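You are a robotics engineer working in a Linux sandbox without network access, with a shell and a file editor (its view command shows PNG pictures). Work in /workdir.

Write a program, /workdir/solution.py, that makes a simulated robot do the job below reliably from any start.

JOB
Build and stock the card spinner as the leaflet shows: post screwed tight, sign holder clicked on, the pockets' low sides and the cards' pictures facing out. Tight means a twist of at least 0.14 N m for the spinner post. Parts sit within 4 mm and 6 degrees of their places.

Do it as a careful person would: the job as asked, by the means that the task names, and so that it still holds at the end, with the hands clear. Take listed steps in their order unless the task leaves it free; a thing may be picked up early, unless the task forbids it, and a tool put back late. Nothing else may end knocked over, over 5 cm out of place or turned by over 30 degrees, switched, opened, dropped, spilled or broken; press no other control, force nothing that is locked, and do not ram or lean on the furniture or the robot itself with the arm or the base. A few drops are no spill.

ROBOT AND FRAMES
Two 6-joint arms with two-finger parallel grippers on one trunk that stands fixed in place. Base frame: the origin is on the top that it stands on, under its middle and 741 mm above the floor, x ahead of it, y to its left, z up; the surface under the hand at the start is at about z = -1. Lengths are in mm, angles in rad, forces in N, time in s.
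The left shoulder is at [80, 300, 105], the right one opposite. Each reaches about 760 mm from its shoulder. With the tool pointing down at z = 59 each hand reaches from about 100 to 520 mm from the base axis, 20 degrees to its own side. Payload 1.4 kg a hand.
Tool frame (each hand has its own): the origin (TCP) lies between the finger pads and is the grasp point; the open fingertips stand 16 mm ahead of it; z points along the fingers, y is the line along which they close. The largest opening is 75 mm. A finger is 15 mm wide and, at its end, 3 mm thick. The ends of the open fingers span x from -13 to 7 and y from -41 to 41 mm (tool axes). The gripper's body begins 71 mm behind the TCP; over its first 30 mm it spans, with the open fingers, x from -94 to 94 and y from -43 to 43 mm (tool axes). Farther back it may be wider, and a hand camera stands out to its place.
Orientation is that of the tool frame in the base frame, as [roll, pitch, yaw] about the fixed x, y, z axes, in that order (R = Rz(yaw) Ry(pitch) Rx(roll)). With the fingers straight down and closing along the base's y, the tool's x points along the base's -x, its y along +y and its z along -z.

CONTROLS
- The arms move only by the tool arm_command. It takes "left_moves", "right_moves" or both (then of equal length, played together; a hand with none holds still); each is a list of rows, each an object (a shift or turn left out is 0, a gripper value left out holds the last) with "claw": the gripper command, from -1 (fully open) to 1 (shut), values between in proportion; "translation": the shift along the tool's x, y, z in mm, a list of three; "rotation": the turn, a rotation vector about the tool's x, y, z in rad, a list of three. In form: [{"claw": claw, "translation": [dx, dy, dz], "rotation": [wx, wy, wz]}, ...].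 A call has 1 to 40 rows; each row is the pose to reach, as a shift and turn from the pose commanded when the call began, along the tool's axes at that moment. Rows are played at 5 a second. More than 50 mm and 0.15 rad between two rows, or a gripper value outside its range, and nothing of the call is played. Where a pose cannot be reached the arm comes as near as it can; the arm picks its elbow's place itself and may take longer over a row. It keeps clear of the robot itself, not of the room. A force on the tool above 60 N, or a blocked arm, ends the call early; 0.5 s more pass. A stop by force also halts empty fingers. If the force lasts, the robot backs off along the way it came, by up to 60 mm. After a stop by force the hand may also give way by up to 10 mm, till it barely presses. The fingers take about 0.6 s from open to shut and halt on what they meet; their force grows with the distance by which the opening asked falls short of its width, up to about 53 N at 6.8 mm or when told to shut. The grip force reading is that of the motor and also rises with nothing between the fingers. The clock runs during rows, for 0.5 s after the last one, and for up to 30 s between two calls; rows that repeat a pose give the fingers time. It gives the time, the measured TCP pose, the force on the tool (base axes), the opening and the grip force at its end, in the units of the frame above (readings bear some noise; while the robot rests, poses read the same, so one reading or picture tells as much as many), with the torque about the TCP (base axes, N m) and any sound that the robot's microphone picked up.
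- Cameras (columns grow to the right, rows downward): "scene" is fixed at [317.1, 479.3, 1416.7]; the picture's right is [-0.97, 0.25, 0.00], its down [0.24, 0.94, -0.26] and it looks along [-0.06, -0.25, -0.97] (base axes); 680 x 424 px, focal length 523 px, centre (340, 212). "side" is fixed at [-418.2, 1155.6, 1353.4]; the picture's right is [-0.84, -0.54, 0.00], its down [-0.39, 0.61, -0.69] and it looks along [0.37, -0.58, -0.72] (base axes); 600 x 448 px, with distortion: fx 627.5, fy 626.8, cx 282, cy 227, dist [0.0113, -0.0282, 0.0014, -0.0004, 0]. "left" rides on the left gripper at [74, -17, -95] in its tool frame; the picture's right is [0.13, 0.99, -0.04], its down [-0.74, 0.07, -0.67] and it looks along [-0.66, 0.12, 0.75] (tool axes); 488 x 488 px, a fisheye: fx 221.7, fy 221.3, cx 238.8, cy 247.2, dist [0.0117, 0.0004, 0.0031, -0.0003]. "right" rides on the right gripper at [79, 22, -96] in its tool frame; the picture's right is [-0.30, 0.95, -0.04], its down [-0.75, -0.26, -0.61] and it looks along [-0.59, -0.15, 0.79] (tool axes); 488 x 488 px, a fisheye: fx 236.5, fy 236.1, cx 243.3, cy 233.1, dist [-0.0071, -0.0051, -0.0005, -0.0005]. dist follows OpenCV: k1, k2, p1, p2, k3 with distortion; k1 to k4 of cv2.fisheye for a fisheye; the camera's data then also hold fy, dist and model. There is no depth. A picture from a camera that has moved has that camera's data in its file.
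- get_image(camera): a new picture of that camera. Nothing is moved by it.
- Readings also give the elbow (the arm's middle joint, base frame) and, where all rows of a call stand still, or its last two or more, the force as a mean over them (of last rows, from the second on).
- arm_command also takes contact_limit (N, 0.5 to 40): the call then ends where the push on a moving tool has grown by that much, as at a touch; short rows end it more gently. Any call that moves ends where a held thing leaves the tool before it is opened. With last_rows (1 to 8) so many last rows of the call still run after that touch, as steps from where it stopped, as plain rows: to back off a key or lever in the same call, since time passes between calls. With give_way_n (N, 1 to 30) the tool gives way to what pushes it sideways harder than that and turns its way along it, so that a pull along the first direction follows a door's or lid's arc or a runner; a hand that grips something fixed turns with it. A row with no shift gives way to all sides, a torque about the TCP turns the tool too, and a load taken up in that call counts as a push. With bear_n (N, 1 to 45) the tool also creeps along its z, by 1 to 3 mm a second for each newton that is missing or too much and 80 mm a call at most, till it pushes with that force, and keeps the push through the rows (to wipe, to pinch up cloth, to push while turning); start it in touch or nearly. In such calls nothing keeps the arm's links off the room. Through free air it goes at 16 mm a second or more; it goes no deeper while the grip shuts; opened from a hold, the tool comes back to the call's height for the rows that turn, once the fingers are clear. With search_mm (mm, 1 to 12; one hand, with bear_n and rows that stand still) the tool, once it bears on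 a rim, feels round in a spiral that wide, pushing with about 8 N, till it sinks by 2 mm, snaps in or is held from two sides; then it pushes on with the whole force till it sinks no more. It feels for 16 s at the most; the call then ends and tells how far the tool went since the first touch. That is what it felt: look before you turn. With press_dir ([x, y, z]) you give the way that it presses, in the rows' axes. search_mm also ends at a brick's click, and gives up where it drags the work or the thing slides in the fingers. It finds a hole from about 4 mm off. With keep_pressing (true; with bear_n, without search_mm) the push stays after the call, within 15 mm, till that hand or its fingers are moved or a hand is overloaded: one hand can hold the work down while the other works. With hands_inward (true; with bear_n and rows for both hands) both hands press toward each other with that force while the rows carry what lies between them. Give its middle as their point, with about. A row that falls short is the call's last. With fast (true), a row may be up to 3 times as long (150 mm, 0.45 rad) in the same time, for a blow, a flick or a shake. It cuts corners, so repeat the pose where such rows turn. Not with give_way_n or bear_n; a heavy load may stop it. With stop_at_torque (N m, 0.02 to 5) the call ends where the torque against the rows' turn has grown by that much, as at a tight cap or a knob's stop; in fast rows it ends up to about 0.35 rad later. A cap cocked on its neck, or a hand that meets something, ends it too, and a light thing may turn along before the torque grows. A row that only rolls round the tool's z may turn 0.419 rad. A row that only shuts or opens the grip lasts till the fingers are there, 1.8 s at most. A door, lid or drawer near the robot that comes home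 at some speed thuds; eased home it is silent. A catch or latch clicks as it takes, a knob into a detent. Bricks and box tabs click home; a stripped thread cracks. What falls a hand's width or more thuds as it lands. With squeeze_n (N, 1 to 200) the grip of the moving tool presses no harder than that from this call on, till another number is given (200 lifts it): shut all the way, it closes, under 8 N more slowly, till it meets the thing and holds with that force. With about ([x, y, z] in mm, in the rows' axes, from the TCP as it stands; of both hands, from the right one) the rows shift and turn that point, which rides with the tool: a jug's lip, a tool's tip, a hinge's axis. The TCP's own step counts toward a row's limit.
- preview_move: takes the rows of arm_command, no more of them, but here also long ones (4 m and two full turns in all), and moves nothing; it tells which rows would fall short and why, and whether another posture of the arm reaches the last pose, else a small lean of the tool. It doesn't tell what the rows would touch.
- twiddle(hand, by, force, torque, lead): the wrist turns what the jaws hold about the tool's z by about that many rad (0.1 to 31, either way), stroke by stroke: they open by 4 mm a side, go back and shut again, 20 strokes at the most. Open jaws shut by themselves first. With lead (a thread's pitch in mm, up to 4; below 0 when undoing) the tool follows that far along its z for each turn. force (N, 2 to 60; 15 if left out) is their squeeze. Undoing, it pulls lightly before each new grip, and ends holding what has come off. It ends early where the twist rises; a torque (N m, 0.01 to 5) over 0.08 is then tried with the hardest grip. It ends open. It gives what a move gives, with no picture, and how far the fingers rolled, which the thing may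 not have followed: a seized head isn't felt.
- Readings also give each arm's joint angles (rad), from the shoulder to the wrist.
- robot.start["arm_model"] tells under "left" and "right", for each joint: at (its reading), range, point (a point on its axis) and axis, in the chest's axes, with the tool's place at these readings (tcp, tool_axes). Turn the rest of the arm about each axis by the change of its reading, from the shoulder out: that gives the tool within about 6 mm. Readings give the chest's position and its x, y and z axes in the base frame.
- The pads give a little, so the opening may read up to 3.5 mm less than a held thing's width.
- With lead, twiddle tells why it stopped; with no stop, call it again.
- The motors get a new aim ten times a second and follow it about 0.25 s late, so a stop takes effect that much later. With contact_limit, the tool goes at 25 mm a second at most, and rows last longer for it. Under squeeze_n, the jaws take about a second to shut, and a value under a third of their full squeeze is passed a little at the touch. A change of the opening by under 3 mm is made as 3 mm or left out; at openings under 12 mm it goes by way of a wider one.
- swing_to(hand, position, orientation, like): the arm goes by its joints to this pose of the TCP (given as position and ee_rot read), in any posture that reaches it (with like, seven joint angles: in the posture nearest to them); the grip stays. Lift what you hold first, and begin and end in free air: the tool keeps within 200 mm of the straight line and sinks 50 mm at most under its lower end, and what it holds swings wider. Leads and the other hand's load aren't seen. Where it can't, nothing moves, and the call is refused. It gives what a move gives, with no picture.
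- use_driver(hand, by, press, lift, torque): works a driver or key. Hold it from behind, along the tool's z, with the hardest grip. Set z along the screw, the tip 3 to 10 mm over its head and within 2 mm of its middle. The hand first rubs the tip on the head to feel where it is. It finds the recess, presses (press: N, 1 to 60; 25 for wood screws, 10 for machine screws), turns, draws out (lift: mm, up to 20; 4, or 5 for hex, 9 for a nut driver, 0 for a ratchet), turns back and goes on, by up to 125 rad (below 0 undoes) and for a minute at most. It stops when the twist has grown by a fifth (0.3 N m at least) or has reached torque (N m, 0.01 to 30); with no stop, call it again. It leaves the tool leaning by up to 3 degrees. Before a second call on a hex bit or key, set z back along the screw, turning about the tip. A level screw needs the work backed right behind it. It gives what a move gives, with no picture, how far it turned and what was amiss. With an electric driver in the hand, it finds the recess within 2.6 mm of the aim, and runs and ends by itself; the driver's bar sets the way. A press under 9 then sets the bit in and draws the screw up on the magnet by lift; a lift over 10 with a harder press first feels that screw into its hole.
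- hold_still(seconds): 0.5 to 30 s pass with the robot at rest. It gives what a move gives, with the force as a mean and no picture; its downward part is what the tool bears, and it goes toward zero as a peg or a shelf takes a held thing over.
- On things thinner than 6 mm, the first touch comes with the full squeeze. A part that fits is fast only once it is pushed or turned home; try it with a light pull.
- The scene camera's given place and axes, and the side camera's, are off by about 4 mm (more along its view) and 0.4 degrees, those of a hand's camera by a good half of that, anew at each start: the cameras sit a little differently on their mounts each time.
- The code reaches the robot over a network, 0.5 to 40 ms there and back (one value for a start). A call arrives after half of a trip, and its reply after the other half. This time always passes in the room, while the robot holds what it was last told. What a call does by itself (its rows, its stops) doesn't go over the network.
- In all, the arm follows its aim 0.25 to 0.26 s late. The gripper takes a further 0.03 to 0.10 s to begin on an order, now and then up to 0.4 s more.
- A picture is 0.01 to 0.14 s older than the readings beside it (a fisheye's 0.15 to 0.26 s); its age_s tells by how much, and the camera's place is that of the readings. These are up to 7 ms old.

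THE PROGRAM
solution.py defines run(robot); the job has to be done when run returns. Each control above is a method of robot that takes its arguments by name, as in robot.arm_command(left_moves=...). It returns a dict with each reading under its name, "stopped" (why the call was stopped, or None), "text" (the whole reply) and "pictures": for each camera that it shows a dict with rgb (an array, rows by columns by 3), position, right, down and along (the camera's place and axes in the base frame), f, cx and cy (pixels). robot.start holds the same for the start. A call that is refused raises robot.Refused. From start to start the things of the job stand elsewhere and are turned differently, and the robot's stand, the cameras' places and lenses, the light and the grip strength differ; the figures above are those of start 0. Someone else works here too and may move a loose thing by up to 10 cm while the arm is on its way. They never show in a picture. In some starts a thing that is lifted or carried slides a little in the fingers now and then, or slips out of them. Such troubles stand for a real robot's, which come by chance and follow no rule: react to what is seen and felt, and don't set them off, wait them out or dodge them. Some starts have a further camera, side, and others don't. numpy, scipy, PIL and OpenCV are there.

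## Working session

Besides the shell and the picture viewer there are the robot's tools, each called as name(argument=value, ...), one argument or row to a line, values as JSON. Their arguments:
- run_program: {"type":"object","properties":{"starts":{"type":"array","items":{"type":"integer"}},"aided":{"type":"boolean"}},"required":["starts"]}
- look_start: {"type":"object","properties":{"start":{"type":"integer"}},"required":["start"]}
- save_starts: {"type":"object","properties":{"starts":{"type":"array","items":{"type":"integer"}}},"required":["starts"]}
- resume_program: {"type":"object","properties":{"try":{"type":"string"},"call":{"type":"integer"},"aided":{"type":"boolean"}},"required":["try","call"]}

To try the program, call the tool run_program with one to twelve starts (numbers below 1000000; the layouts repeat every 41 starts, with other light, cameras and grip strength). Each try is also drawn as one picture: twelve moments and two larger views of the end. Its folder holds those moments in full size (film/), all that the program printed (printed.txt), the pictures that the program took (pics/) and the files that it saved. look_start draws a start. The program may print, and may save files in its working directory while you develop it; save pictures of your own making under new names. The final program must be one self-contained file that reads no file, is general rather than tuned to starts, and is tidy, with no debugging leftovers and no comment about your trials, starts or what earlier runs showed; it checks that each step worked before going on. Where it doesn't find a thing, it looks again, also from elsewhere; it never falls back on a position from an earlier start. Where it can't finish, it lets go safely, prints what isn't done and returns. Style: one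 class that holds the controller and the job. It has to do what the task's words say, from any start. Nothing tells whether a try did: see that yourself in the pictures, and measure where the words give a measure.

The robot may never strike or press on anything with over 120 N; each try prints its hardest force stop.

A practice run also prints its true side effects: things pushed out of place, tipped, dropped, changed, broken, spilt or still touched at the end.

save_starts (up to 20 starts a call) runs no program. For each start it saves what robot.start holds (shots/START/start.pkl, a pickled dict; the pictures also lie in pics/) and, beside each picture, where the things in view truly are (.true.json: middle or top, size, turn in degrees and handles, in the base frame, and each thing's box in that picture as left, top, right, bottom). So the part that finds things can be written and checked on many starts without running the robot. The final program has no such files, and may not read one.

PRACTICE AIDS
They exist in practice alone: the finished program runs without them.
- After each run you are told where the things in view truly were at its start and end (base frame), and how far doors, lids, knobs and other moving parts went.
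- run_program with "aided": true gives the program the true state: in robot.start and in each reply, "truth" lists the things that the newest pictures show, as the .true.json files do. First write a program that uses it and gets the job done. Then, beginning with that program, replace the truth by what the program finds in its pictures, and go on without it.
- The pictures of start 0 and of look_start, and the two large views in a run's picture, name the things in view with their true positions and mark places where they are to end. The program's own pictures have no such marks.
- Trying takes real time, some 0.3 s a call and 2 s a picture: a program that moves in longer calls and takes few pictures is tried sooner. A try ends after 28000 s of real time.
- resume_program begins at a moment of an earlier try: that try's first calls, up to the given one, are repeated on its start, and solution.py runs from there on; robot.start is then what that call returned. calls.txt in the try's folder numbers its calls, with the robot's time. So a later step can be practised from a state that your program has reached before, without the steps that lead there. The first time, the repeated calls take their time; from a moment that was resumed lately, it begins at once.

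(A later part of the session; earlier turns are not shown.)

```bash
cd /workdir && cat runs/010_start0/trace.txt | head -100; ls runs/010_start0; wc -l src/*.py
```

```text
  1 l follow<overlook 10 [294.1 298.4 240.4] lag [ 1.6 -0.4  1.3] F [1 0 1] Tz 0.02 gap 75.0 0.1 t 2.6
  2 r follow<overlook 10 [ 293.2 -297.5  239.7] lag [0.7 1.5 0.5] F [ 0 -1  1] Tz 0.0 gap 75.0 0.0 t 5.1
  3 l follow<overlook 4 [292.4 299.2 238.9] lag [-0.1 -0.3 -0.3] F [0 1 0] Tz -0.02 gap 75.0 0.0 t 6.4
  4 l aim_afresh<overlook 0 [292.4 299.4 238.9] lag [0.  0.2 0. ] F [-1  0 -1] Tz 0.0 gap 75.0 0.0 t 7.1
  5 r follow<overlook 4 [ 293.3 -298.6  239.9] lag [0.8 0.9 0.8] F [0 0 0] Tz 0.01 gap 75.0 0.1 t 8.4
  6 r aim_afresh<overlook 0 [ 293.3 -298.6  239.9] lag [0.  0.2 0. ] F [ 1  1 -1] Tz -0.02 gap 75.0 0.0 t 9.2
  7 l follow<overlook 17 [329.5 269.6 211. ] lag [-0.7 -0.3 -0.5] F [-2  2 -2] Tz 0.07 gap 75.0 0.0 t 13.1
  9 l follow<overlook 11 [366.8  57.7 282.4] lag [-0.7  2.1 -2.7] F [-1  0 -2] Tz 0.02 gap 75.0 0.0 t 15.8
  11 l follow<overlook 11 [336.9 155.6 178.6] lag [0.5 0.4 0.4] F [-1 -1 -1] Tz 0.07 gap 75.0 0.1 t 18.7
  13 l follow<overlook 15 [232.7 187.1 228.1] lag [ 0.8  1.3 -2.4] F [0 0 2] Tz 0.02 gap 75.0 0.0 t 22.2
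  15 l follow<overlook 6 [242.9 185.8 274.3] lag [ 0.2 -0.3 -1.6] F [-1  0 -3] Tz 0.01 gap 75.0 0.1 t 24.0
  17 l follow<overlook 5 [260.  105.8 241.1] lag [-3.5  0.2  0.6] F [-1  0 -1] Tz -0.04 gap 75.0 0.1 t 25.5
  19 l follow<overlook 6 [359.7  55.  307.1] lag [-2.   0.1  0.1] F [-2  2 -3] Tz -0.02 gap 75.0 0.1 t 27.3
  21 l follow<overlook 12 [347.5 301.3 206.3] lag [ 1.1 -1.4  0.2] F [ 1 -1  0] Tz 0.01 gap 75.0 0.0 t 30.2
  23 l follow<overlook 8 [299.4 288.2 196.8] lag [3.  0.8 0.3] F [1 0 0] Tz 0.01 gap 75.0 0.0 t 32.4
  25 l follow<overlook 8 [291.4 300.4 236.2] lag [-1.1  0.9 -3. ] F [-1  0 -3] Tz -0.05 gap 75.0 0.0 t 34.5
  27 r follow<overlook 17 [ 330.6 -270.9  211.9] lag [ 0.4 -1.   0.4] F [-1 -2 -1] Tz -0.03 gap 75.0 0.0 t 38.5
  29 r follow<overlook 11 [367.9 -59.2 283.9] lag [ 0.4 -3.6 -1.2] F [ 0 -1 -2] Tz 0.01 gap 75.0 0.0 t 41.2
  31 r follow<overlook 11 [ 335.4 -155.8  176.5] lag [-1.  -0.6 -1.7] F [1 0 1] Tz 0.02 gap 75.0 0.0 t 43.9
  33 r follow<overlook 15 [ 233.1 -186.   228.8] lag [ 1.2 -0.2 -1.6] F [-1  1  0] Tz 0.0 gap 75.0 0.0 t 47.5
  35 r follow<overlook 6 [ 243.1 -185.2  274.7] lag [-0.   1.6 -1.2] F [-1 -1 -1] Tz 0.06 gap 75.0 0.0 t 49.3
  37 r follow<overlook 5 [ 261.8 -105.7  240.8] lag [-1.7 -0.1  0.3] F [ 0 -2  0] Tz 0.04 gap 75.0 0.3 t 50.9
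  39 r follow<overlook 6 [361.8 -54.3 309.4] lag [0.  0.6 2.4] F [-2 -1 -2] Tz 0.02 gap 75.0 0.1 t 52.6
  41 r follow<overlook 12 [ 349.3 -300.9  205. ] lag [ 2.9  1.8 -1. ] F [0 1 1] Tz 0.0 gap 75.0 0.0 t 55.6
  43 r follow<overlook 8 [ 296.8 -289.   196.5] lag [ 0.4 -1.6 -0. ] F [-2 -1 -2] Tz -0.04 gap 75.0 0.0 t 57.7
  45 r follow<overlook 8 [ 292.1 -299.9  237.2] lag [-0.4 -0.4 -2. ] F [0 1 0] Tz -0.07 gap 75.0 0.0 t 59.9
left [-0.3  -0.17 -0.93 -2.94 -0.18 -1.55] [-13.92  -0.17  -4.2 ] [ 0.54 -1.57 -2.64] 8919
right [ 0.66 -0.33 -0.83 -1.99 -2.94 -4.19] [-13.51   0.17  -2.51] [ 2.86  0.34 -2.41] 8919
seek turntable (array([301.54, 472.77,   1.22]), 28, 0.6) 0.48
seek foot (array([379.31, 173.77,  -6.13]), 0, 0.51) 0.48
seek full rack (array([332.31, -60.58,  -7.49]), 0, 0.4) 0.29
seek post (array([331.05, 311.55,   2.06]), 0, 0.63) 0.52
route left None [ 0.   -0.55 -0.05  1.4   0.    0.  ]
route right None [ 0.   -0.55 -0.05  1.4   0.    0.  ]
left [-0.3  -0.17 -0.93 -2.94 -0.18 -1.55] [-13.92  -0.17  -4.2 ] [ 0.54 -1.57 -2.64] 8919
right [ 0.66 -0.33 -0.83 -1.99 -2.94 -4.19] [-13.51   0.17  -2.51] [ 2.86  0.34 -2.41] 8919
fit 0 turntable 14 share [0.63] 2566 d [ 0.1  0.2 -0.2 -0.   0.   0.1] err [ 1.5 -2.  -7.1] yaw -0 tilt 0.0/0
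fit 1 turntable 14 share [0.63] 2568 d [ 0.1  0.2 -0.3 -0.   0.   0.1] err [ 1.5 -2.  -7.1] yaw -0 tilt 0.0/0
fit 2 foot 14 share [0.51] 2789 d [-0.  0.  0. -0.  0. -0.] err [ 0.3 -4.2 -5.2] tilt 0.0/0
fit 3 full rack 14 share [0.4] 6735 d [-0.2  0.2 -0.3 -0.  -0.  -0.1] 
fit 4 post 14 share [0.64] 734 d [-0.1 -0.1 -0.   0.  -0.  -0. ] err [-0.  -3.5 -5.7] tilt 0.0/0
seek holder (array([279.27, 328.86,   2.43]), 0, 0.54) 0.38
seek bearing (array([222.94, 327.47,   1.16]), 0, 0.66) 0.51
seek sign (array([396.17, 323.1 ,   3.35]), -4, 0.56) 0.46
fit 5 card 14 share [0.28 0.31 0.38] 744 d [ 1.3  0.1  0.1  0.  -0.  -0.1] err [-2.  -6.3 -5.4] yaw 180 tilt 4.0/4
fit 6 card 14 share [0.24 0.43 0.43] 757 d [-0.2  0.4  1.  -0.   0.1  0.4] err [-2.2 -6.2 -4.4] yaw -180 tilt 4.1/4
fit 7 card 14 share [0.21 0.43 0.43] 770 d [-1.1  1.1  1.  -0.   0.5  0.3] err [-2.6 -5.7 -4.4] yaw -180 tilt 4.5/4
fit 8 card 14 share [0.19 0.49 0.5 ] 718 d [-0.2  1.2  0.6 -0.   0.1 -0.1] err [-1.2 -5.8 -4.9] yaw 180 tilt 4.1/4
fit 9 card 14 share [0.5  0.51 0.51] 655 d [ 0.1  0.9  0.3 -0.  -0.  -0.1] err [-1.  -6.3 -5.2] yaw 180 tilt 4.0/4
fit 10 card 14 share [0.27 0.4  0.38] 768 d [ 0.1  0.   0.7 -0.   3.3  0.9] err [-2.5 -6.2 -4.7] yaw -179 tilt 3.3/4
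fit 11 card 14 share [0.23 0.45 0.45] 767 d [ 0.7 -0.2  0.6 -0.   3.6  0.3] err [-2.  -6.4 -3.8] yaw -180 tilt 3.6/4
fit 12 card 14 share [0.23 0.45 0.45] 770 d [-0.3  0.2  0.6 -0.   0.6  0.1] err [-2.9 -5.5 -3.9] yaw 180 tilt 4.6/4
fit 13 card 14 share [0.2  0.5  0.51] 719 d [ 0.   0.1  0.3  0.  -0.  -0.2] err [-1.3 -5.8 -4.5] yaw 180 tilt 4.0/4
fit 14 card 14 share [0.49 0.5  0.51] 655 d [-0.   0.1  0.2 -0.  -0.1 -0.1] err [-1.1 -6.3 -5. ] yaw 180 tilt 3.9/4
fit 15 pocket 14 share [0.42 0.31] 1258 d [ 1.  -0.1  0.5 -0.   0.  -0.3] err [-2.  -5.1 -5.8] yaw -1 tilt 0.0/0
fit 16 pocket 14 share [0.42 0.24] 1193 d [ 0.9 -0.1  0.6 -0.   0.  -0. ] err [-1.  -5.4 -5.8] yaw -0 tilt 0.0/0
fit 17 pocket 14 share [0.49 0.26] 1071 d [ 0.7  0.1  0.3 -0.   0.   0.2] err [-1.1 -5.4 -6. ] yaw -0 tilt 0.0/0
fit 18 pocket 14 share [0.53 0.25] 931 d [ 0.7  0.1  0.6 -0.   0.  -0.8] err [-0.2 -5.6 -5.8] yaw -0 tilt 0.0/0
fit 19 pocket 14 share [0.47 0.23] 792 d [ 0.  -0.   0.1 -0.  -0.   0.2] err [-0.8 -5.9 -6.2] yaw -0 tilt 0.0/0
  world turntable [301.5 473.    1. ] 28 err [ 1.5 -2.  -7.1] yaw -0 tilt 0.0/0
  world foot [379.3 173.8  -6.1] 0 err [ 0.3 -4.2 -5.2] tilt 0.0/0
  world rack [332.1 -60.4  -7.7] 0 
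  world post [331.  311.5   2. ] 0 err [-0.  -3.5 -5.7] tilt 0.0/0
  world holder [279.3 328.9   2.4] 0 err [ 0.3 -2.1 -4.8] tilt 0.0/0
  world bearing [222.9 327.5   1.2] 0 err [-0.1 -1.5 -6.8] tilt 0.0/0
  world sign [396.2 323.1   3.3] -4 err [ 0.2 -3.9 -4.9] yaw -0 tilt 0.0/0
  world pocket [239.  -60.1  10. ] -1 err [-2.  -5.1 -5.8] yaw -1 tilt 0.0/0
  world pocket [286.  -60.4  10. ] 0 err [-1.  -5.4 -5.8] yaw -0 tilt 0.0/0
  world pocket [332.9 -60.4   9.8] 0 err [-1.1 -5.4 -6. ] yaw -0 tilt 0.0/0
  world pocket [379.8 -60.6  10. ] -1 err [-0.2 -5.6 -5.8] yaw -0 tilt 0.0/0
  world pocket [426.2 -60.9   9.5] 0 err [-0.8 -5.9 -6.2] yaw -0 tilt 0.0/0
  world card [ 238.9 -174.2   10.1] -179 err [-2.5 -6.2 -4.7] yaw 1 tilt 3.3/4
  world card [ 285.2 -174.4   11. ] -180 err [-2.  -6.4 -3.8] yaw 0 tilt 3.6/4
  world card [ 330.3 -173.5   11. ] 180 err [-2.9 -5.5 -3.9] yaw -0 tilt 4.6/4
  world card [ 378.6 -173.8   10.3] 180 err [-1.3 -5.8 -4.5] yaw -0 tilt 4.0/4
  world card [ 425.8 -174.2    9.9] 180 err [-1.1 -6.3 -5. ] yaw -0 tilt 3.9/4
size 1.01 floor -6.1 cloud 3642
STATE survey 46
calls.txt
film
film.png
log.pkl
pics
printed.txt
solution.py
state_survey.pkl
trace.txt
  280 src/a_geom.py
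  169 src/b_shape.py
  197 src/c_fit.py
   63 src/d_parts.py
  152 src/n_ctrl.py
  238 src/o_plan.py
   56 src/y_dev.py
 1155 total
```

```bash
cd /workdir && cat src/a_geom.py src/b_shape.py
```

```text
"""Builds and stocks a card spinner with two soft arms and their hand cameras.

Lengths are in mm and angles in rad; a pose is a 4 x 4 matrix in the base frame.
"""
import itertools
from types import SimpleNamespace

import cv2
import numpy as np
from scipy.sparse import csr_matrix
from scipy.spatial import ConvexHull, KDTree
from scipy.spatial.distance import cdist
from scipy.spatial.transform import Rotation

DEG = np.pi / 180
HANDS = ("left", "right")
UP = np.array([0.0, 0.0, 1.0])


# ---------------------------------------------------------------------------- poses

def shift(x=0.0, y=0.0, z=0.0):
    pose = np.eye(4)
    pose[:3, 3] = x, y, z
    return pose


def turn(axis, angle):
    """A turn about the x (0), y (1) or z (2) axis."""
    i, j = (axis + 1) % 3, (axis + 2) % 3
    pose = np.eye(4)
    pose[i, i] = pose[j, j] = np.cos(angle)
    pose[j, i] = np.sin(angle)
    pose[i, j] = -pose[j, i]
    return pose


def to_pose(vector):
    """The pose for a shift and a rotation vector, six numbers in all."""
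    pose = shift(*vector[:3])
    pose[:3, :3] = cv2.Rodrigues(np.array(vector[3:6], float))[0]
    return pose


def to_vector(pose):
    return np.r_[pose[:3, 3], Rotation.from_matrix(pose[:3, :3]).as_rotvec()]


def inverse(pose):
    result = np.eye(4)
    result[:3, :3] = pose[:3, :3].T
    result[:3, 3] = -pose[:3, 3] @ pose[:3, :3]
    return result


def apply(pose, points):
    return np.asarray(points, float) @ pose[:3, :3].T + pose[:3, 3]


def difference(goal, pose):
    """The shift and turn, in base axes, that take pose to goal."""
    return np.r_[goal[:3, 3] - pose[:3, 3], to_vector(goal @ inverse(pose))[3:]]


def nudged(pose, vector):
    """The pose shifted, and turned about its own origin, along the base axes."""
    result = to_pose(np.r_[0, 0, 0, vector[3:6]]) @ pose
    result[:3, 3] = pose[:3, 3] + vector[:3]
    return result


def heading(pose):
    return np.arctan2(pose[1, 0], pose[0, 0])


def lean(pose):
    return np.arccos(np.clip(pose[2, 2], -1, 1))


def upright(place, yaw=0.0):
    return shift(*place) @ turn(2, yaw)


def hand_pose(place, yaw, pitch):
    """A tool pose whose fingers point down, and by the pitch toward the yaw's direction."""
    return upright(place, yaw) @ turn(1, np.pi - pitch)


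def wrap(angle, period=2 * np.pi):
    return (angle + period / 2) % period - period / 2


def norm(vectors):
    return np.linalg.norm(vectors, axis=-1)


def unit(vectors):
    return vectors / (norm(vectors)[..., None] + 1e-12)


# ---------------------------------------------------------------------------- arms

ARM_ROOT = {"left": np.array([60.0, 300.0, 105.0]), "right": np.array([60.0, -300.0, 105.0])}
SHOULDER, UPPER_ARM, FOREARM, WRIST = 20.0, 264.0, (245.0, 60.0), 74.0
LINKS = [(2, shift(SHOULDER)), (1, shift(z=UPPER_ARM)), (1, shift(FOREARM[0], 0, FOREARM[1])),
         (1, shift(WRIST)), (2, shift()), (0, turn(1, np.pi / 2) @ shift(44.0, 0, 166.3))]
JOINT_LOW = np.array([-2.0, -1.3, -1.3, -1.5, -1.35, -2.04])
JOINT_HIGH = np.array([2.0, 2.0, 1.45, 1.52, 1.35, 2.04])
LINK_MASS = np.array([0.0, 1.47, 0.98, 0.47, 0.4, 0.7])
JOINT_SAG = np.array([0.05, 0.045, 0.06, 0.18, 0.9, 0.3]) * DEG    # per N m, unseen by the motors
FIRST_JOINT_PLAY = 0.13 * DEG
STIFFNESS = np.array([80.0, 80.0, 80.0, 10.0, 10.0, 10.0])    # N m per rad
HOME = np.array([0.0, 0.45, -0.3, 1.42, 0.0, 0.0])


def chain(hand, joints):
    """The joints' places and axes, and the tool's pose."""
    pose, places, axes = shift(*ARM_ROOT[hand]), [], []
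    for (axis, link), angle in zip(LINKS, joints):
        places.append(pose[:3, 3])
        axes.append(pose[:3, axis])
        pose = pose @ turn(axis, angle) @ link
    return np.array(places), np.array(axes), pose


def forward(hand, joints):
    return chain(hand, joints)[2]


def solve(hand, pose):
    """The joint angles for a tool pose; they are NaN beyond the arm's length."""
    wrist = pose @ inverse(LINKS[5][1])
    x, y, z = wrist[:3, 3] - ARM_ROOT[hand]
    swing = np.arctan2(y, x)
    axes = turn(2, -swing) @ wrist
    pitch = np.arctan2(-axes[2, 0], axes[0, 0])
    out, up = np.hypot(x, y) - SHOULDER - WRIST * np.cos(pitch), z + WRIST * np.sin(pitch)
    span = np.hypot(out, up)
    cosine = (UPPER_ARM ** 2 + span ** 2 - np.hypot(*FOREARM) ** 2) / (2 * UPPER_ARM * span)
    if cosine > 0.99:
        return np.full(6, np.nan)
    upper = np.arctan2(out, up) - np.arccos(cosine)
    fore = (np.arctan2(UPPER_ARM * np.cos(upper) - up, out - UPPER_ARM * np.sin(upper))
            + np.arctan2(FOREARM[1], FOREARM[0]))
    return np.array([swing, upper, fore - upper, pitch - fore,
                     np.arcsin(np.clip(axes[1, 0], -1, 1)), np.arctan2(-axes[1, 2], axes[1, 1])])


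def joint_room(joints):
    """The angle left to the nearest joint end; negative out of reach."""
    return np.nan_to_num(np.minimum(joints - JOINT_LOW, JOINT_HIGH - joints).min(), nan=-1.0)


def torques(hand, joints, force, point):
    """The joint torques (N m) of a force (N) at a point."""
    places, axes, _ = chain(hand, joints)
    return (np.cross(point - places, force) * axes).sum(1) / 1000


def sag(hand, joints, load=0.0):
    """How far the joints give under the arm's weight and a load (kg) in the hand."""
    places, axes, tool = chain(hand, joints)
    middles = np.vstack([(places[:-1] + places[1:]) / 2, places[5] + 80 * tool[:3, 2], tool[:3, 3]])
    masses = np.r_[LINK_MASS, load]
    moment = np.cumsum((middles * masses[:, None])[::-1], 0)[:0:-1]
    lever = moment - np.cumsum(masses[::-1])[:0:-1, None] * places
    return JOINT_SAG * 9.81e-3 * (lever[:, 0] * axes[:, 1] - lever[:, 1] * axes[:, 0])


# ---------------------------------------------------------------------------- cameras

def camera_pose(picture):
    left, _, right = np.linalg.svd(np.array([picture[k] for k in ("right", "down", "along")]).T)
    pose = shift(*picture["position"])
    pose[:3, :3] = left @ right
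    return pose


def lens_of(picture):
    dist = np.array(picture.get("dist", np.zeros(5)), float)
    fisheye = picture.get("model") == "fisheye"
    return SimpleNamespace(focal=np.array([picture["f"], picture.get("fy", picture["f"])]),
                           centre=np.array([picture["cx"], picture["cy"]]), fisheye=fisheye,
                           radial=np.r_[dist[::-1] if fisheye else dist[[4, 1, 0]], 1.0])


def project(lens, points):
    """The pixels of points given in the camera's frame."""
    off_axis = norm(points[..., :2]) + 1e-9
    if lens.fisheye:
        radius = np.arctan2(off_axis, points[..., 2])
    else:
        radius = off_axis / np.maximum(points[..., 2], 1e-3)
    radius = radius * np.polyval(lens.radial, np.minimum(radius, 1.3) ** 2)
    return points[..., :2] * (radius / off_axis)[..., None] * lens.focal + lens.centre


def sight_lines(lens, pixels):
    """The unit directions, in the camera's frame, of pixels."""
    plane = (np.asarray(pixels, float) - lens.centre) / lens.focal
    radius = bent = norm(plane) + 1e-9
    for _ in range(6):
        radius = bent / np.polyval(lens.radial, np.minimum(radius, 1.3) ** 2)
    angle = radius if lens.fisheye else np.arctan(radius)
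    return np.concatenate([plane * (np.sin(angle) / bent)[..., None], np.cos(angle)[..., None]], -1)


def match_views(views):
    """Sight lines to the same features in two views: the views' indices and both directions."""
    sift, found, rows = cv2.SIFT_create(contrastThreshold=0.015, enable_precise_upscale=True), [], []
    for view in views:
        keys, looks = sift.detectAndCompute(cv2.cvtColor(view.rgb, cv2.COLOR_RGB2GRAY), None)
        found.append((np.array([key.pt for key in keys]), np.sqrt(looks / looks.sum(1)[:, None])))
    for i, j in itertools.combinations(range(len(views)), 2):
        unlike = np.sqrt(np.maximum(2 - 2 * found[i][1] @ found[j][1].T, 0))
        best, nearest = unlike.argmin(1), np.partition(unlike, 1, axis=1)
        here, there = found[i][0], found[j][0][best]
        good = ((nearest[:, 0] < 0.72 * nearest[:, 1]) & (norm(here - there) > 5)
                & (unlike.argmin(0)[best] == np.arange(len(best))))
        rows.append(np.hstack([np.tile([i, j], (good.sum(), 1)),
                               sight_lines(views[i].lens, here[good]),
                               sight_lines(views[j].lens, there[good])]))
    rows = np.vstack(rows)
    return rows[:, 0].astype(int), rows[:, 1].astype(int), rows[:, 2:5], rows[:, 5:8]


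def sight_line_misses(cameras, matches):
    """By what angle matched sight lines miss each other, and its slopes by both cameras' poses."""
    i, j, here, there = matches
    a = np.einsum("nij,nj->ni", cameras[i, :3, :3], here)
    b = np.einsum("nij,nj->ni", cameras[j, :3, :3], there)
    between = cameras[j, :3, 3] - cameras[i, :3, 3]
    normal, by_a, by_b = np.cross(a, b), np.cross(b, between), np.cross(between, a)
    size = np.hypot(norm(by_a), norm(by_b))[:, None] + 1e-6
    misses = (normal * between).sum(1)[:, None] / size
    a_slope = by_a - misses / size * np.cross(by_b, between)
    b_slope = by_b - misses / size * np.cross(between, by_a)
    apart = normal - misses / size * (np.cross(by_a, b) + np.cross(a, by_b))
    return misses[:, 0], np.hstack([-apart, np.cross(a, a_slope), apart, np.cross(b, b_slope)]) / size


def arm_error(hand, values):
    """An arm's errors: of its joints, of its root's place and of its camera's mount."""
    drift = difference(forward(hand, HOME + values[:6]), forward(hand, HOME))[:3] * [1, 0, 1]
    return SimpleNamespace(joints=values[:6], root=shift(*values[6:9] - drift), mount=values[9:15])


def true_pose(hand, joints, error):
    return error.root @ forward(hand, joints + error.joints)


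def calibrate(views, matches):
    """Both arms' errors, such that their views agree."""
    count = len(views)
    arm_spread = np.r_[np.array([0.4, 0.4, 0.5, 3, 2, 2]) * DEG, 3, 0.3, 3, 2, 2, 4, [0.2 * DEG] * 3]
    spread = np.r_[np.tile(arm_spread, 2), np.tile([0.4] * 3 + [0.07 * DEG] * 3, count)]

    def errors(values):
        return {hand: arm_error(hand, own) for hand, own in zip(HANDS, values[:30].reshape(2, 15))}

    def cameras(values):
        error = errors(values)
        return np.array([nudged(true_pose(view.hand, view.joints, error[view.hand])
                                @ nudged(view.mount, error[view.hand].mount), own)
                         for view, own in zip(views, values[30:].reshape(-1, 6))])

    values = np.zeros(len(spread))
    columns = np.hstack([6 * index[:, None] + np.arange(6) for index in matches[:2]]).ravel()
    for tolerance in np.r_[np.geomspace(0.05, 0.0015, 14), np.full(6, 0.0015)]:
        poses = cameras(values)
        misses, slopes = sight_line_misses(poses, matches)
        weights = tolerance / (tolerance ** 2 + misses ** 2 / 4)
        by_pose = csr_matrix(((slopes * weights[:, None]).ravel(), columns,
                              12 * np.arange(len(misses) + 1)), (len(misses), 6 * count))
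        by_arm = [np.ravel([difference(*pair) for pair in zip(cameras(values + step), poses)]) / 1e-4
                  for step in 1e-4 * np.eye(len(values))[:30]]
        by_value = np.vstack([by_arm, np.eye(6 * count)])
        values -= np.linalg.solve(by_value @ (by_pose.T @ by_pose) @ by_value.T + np.diag(spread ** -2),
                                  by_value @ (by_pose.T @ (weights * misses)) + values / spread ** 2)
    return errors(values)


# ---------------------------------------------------------------------------- shapes

def stroke(start, end, spacing=2.5):
    """Points along a straight edge, each with the edge's direction."""
    start, way = np.asarray(start, float), np.subtract(end, start)
    count = int(np.clip(norm(way) / spacing, 1, 24))
    points = start + (np.arange(count)[:, None] + 0.5) / count * way
    return np.hstack([points, np.tile(unit(way), (count, 1))])


def rim(radius, height, count=None):
    """Points round a level circle, each with the circle's direction."""
    angles = np.linspace(0, 2 * np.pi, count or int(np.clip(2.5 * radius, 12, 120)), endpoint=False)
    cos, sin = np.cos(angles), np.sin(angles)
    return np.stack([radius * cos, radius * sin, height + 0 * cos, -sin, cos, 0 * cos], 1)


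def frame(xs, ys, height):
    """Points round a level rectangle, each with its side's direction."""
    corners = [(xs[i], ys[j], height) for i, j in ((0, 0), (0, 1), (1, 1), (1, 0))]
    return np.vstack([stroke(corners[i - 1], corners[i]) for i in range(4)])


def moved(pose, edges):
    return np.hstack([apply(pose, edges[:, :3]), unit(edges[:, 3:] @ pose[:3, :3].T)])


def hull(corners, edges=(), flank=None):
    """A convex piece: the planes that bound it, its edges and, if it is round, its flank."""
    planes = np.unique(ConvexHull(corners).equations.round(5), axis=0)
    return SimpleNamespace(planes=planes, corners=np.asarray(corners, float), edges=list(edges),
                           flank=flank)


def box(xs, ys, zs):
    corners = np.array(list(itertools.product(xs, ys, zs)), float)
    return hull(corners, [stroke(a, b) for a, b in itertools.combinations(corners, 2)
                          if (a != b).sum() == 1])


def drum(radius, bottom, top, top_radius=None):
    ends = [(radius, bottom), (top_radius or radius, top)]
    return hull(np.vstack([rim(*end, 24)[:, :3] for end in ends]), [rim(*end) for end in ends], ends)


def shape_of(pieces, marks=()):
    """A thing's shape, from convex pieces and the edges of its holes and prints."""
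    corners = np.vstack([piece.corners for piece in pieces])
    middle = (corners.min(0) + corners.max(0)) / 2
    shape = SimpleNamespace(planes=np.vstack([piece.planes for piece in pieces]),
                            firsts=np.cumsum([0] + [len(piece.planes) for piece in pieces[:-1]]),
                            flanks=[piece.flank for piece in pieces if piece.flank],
                            corners=corners, middle=middle, reach=norm(corners - middle).max())
    edges = np.vstack([np.zeros((0, 6))] + [edge for piece in pieces for edge in piece.edges])
    edges = edges[np.unique(edges[:, :3].round(1), axis=0, return_index=True)[1]]
    across = unit(np.cross(edges[:, 3:], [0.3, 0.5, 0.8]))
    solid = sum(distance_to(shape, edges[:, :3] + np.cos(angle) * across
                            + np.sin(angle) * np.cross(across, edges[:, 3:])) < 0
                for angle in np.arange(12) * np.pi / 6)
    shape.edges = np.vstack([edges[(solid != 6) & (solid != 12)], *marks])    # without the seams
    return shape


def scaled(shape, size):
    return SimpleNamespace(planes=shape.planes * [1, 1, 1, size], firsts=shape.firsts,
                           flanks=np.multiply(shape.flanks, size), corners=shape.corners * size,
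                           middle=shape.middle * size, reach=shape.reach * size,
                           edges=shape.edges * [size, size, size, 1, 1, 1])


def distance_to(shape, points):
    """How far outside a shape points lie that are given in its frame."""
    outside = points @ shape.planes[:, :3].T + shape.planes[:, 3]
    return np.maximum.reduceat(outside, shape.firsts, axis=-1).min(-1)


def hidden(points, eye, bodies):
    """Which points cannot be seen from the eye for the bodies, each a shape and its pose."""
    result = np.zeros(len(points), bool)
    ways, lengths = unit(points - eye), norm(points - eye)
    for shape, pose in bodies:
        middle = apply(pose, shape.middle) - eye
        near = ~result & (norm(ways * np.clip(ways @ middle, 0, lengths)[:, None] - middle) < shape.reach)
        if near.any():
            outside = shape.planes[:, :3] @ apply(inverse(pose), eye) + shape.planes[:, 3] + 0.1
            slope = ways[near] @ pose[:3, :3] @ shape.planes[:, :3].T + 1e-9
            crossing = -outside / slope
            enter = np.maximum.reduceat(np.where(slope < 0, crossing, 0), shape.firsts, axis=1)
            leave = np.minimum.reduceat(np.where(slope > 0, crossing, np.inf), shape.firsts, axis=1)
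            result[near] = (enter < np.minimum(leave, lengths[near, None])).any(1)
    return result


def outline(shape, eye):
    """A shape's edges and the silhouettes of its round pieces, for an eye in its frame."""
    edges = [shape.edges]
    for (low_radius, low), (high_radius, high) in shape.flanks:
        radius = low_radius + (high_radius - low_radius) * (eye[2] - low) / (high - low)
        if abs(radius) < norm(eye[:2]):
            for side in (-1, 1):
                angle = np.arctan2(eye[1], eye[0]) + side * np.arccos(radius / norm(eye[:2]))
                way = np.array([np.cos(angle), np.sin(angle), 0])
                edges.append(stroke(low_radius * way + low * UP, high_radius * way + high * UP))
    return np.vstack(edges)


# A finger's sections: their z, how far they reach back along x, and their thickness.
FINGER = np.array([(14.5, -5.5, 3), (0, -18, 6.5), (-22, -39, 16), (-43, -65, 35), (-58, -94, 36)])


def finger(side):
    """A finger, with its pad in the plane y = 0."""
    sections = [[(x, side * y, z) for x in (back, 6.5) for y in (0, thickness)]
                for z, back, thickness in FINGER]
    return shape_of([hull(a + b) for a, b in zip(sections, sections[1:])])


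FINGERS = {side: finger(side) for side in (-1, 1)}
PALM = shape_of([box((-95, 8), (-58, 58), (-82, -57)), box((-76, -13), (-31, 31), (-200, -82))])


def gripper(tool, gap):
    """A gripper's bodies."""
    return [(PALM, tool)] + [(FINGERS[side], tool @ shift(y=side * gap / 2)) for side in FINGERS]


def finger_balls():
    """Balls that fill the finger on the tool's +y side."""
    balls = []
    for z in (13, 9, 4, -2, -9, -17, -27, -38, -48):
        back, thickness = (np.interp(-z, -FINGER[:, 0], FINGER[:, i]) for i in (1, 2))
        radius = thickness / 2
        balls += [(x, radius, z, radius) for x in np.linspace(back + radius, 6.5 - radius, 4)]
    return np.array(balls)


LINK_BALLS = 12
FINGER_BALLS = finger_balls()
PALM_BALLS = np.array([(x, y, -70, 17) for x in (-80, -55, -30, -7) for y in (-45, -22, 0, 22, 45)]
                      + [(-44, 0, -110, 36), (-44, 0, -150, 36), (-80, 0, -95, 22), (5, 0, -115, 18),
                         (45, 0, -115, 22), (84, -18, -105, 24), (84, 18, -105, 24)])


def arm_balls(hand, joints, gap):
    """Balls that fill an arm: their middles and radii."""
    places, axes, tool = chain(hand, joints)
    fingers = FINGER_BALLS + [0, gap / 2, 0, 0]
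    balls = np.vstack([PALM_BALLS, fingers, fingers * [1, -1, 1, 1]])
    links = np.vstack([np.linspace(places[1], places[2], 5), np.linspace(places[2], places[3], 6)[1:],
                       places[4], places[4] + 55 * axes[4]])
    return np.vstack([links, apply(tool, balls[:, :3])]), np.r_[[46] * LINK_BALLS, balls[:, 3]]


LINK = shape_of([box((-40, 295), (-42, 42), (-42, 70))])
WRIST_LINK = shape_of([box((-40, 110), (-42, 42), (-40, 100))])
PEDESTAL = shape_of([box((-50, 55), (-55, 55), (-120, 40)), box((-45, 45), (-105, 105), (-120, -83))])


def arm_bodies(hand, joints, gap, root):
    """An arm's bodies, as they hide things from a camera."""
    places, axes, tool = chain(hand, joints)
    bodies = gripper(tool, gap) + [(PEDESTAL, shift(*places[0]))]
    for i, shape in ((1, LINK), (2, LINK), (3, WRIST_LINK)):
        pose, way = shift(*places[i]), unit(places[i + 1] - places[i])
        pose[:3, :3] = np.transpose([way, axes[i], np.cross(way, axes[i])])
        bodies.append((shape, pose))
    return [(shape, root @ pose) for shape, pose in bodies]
```

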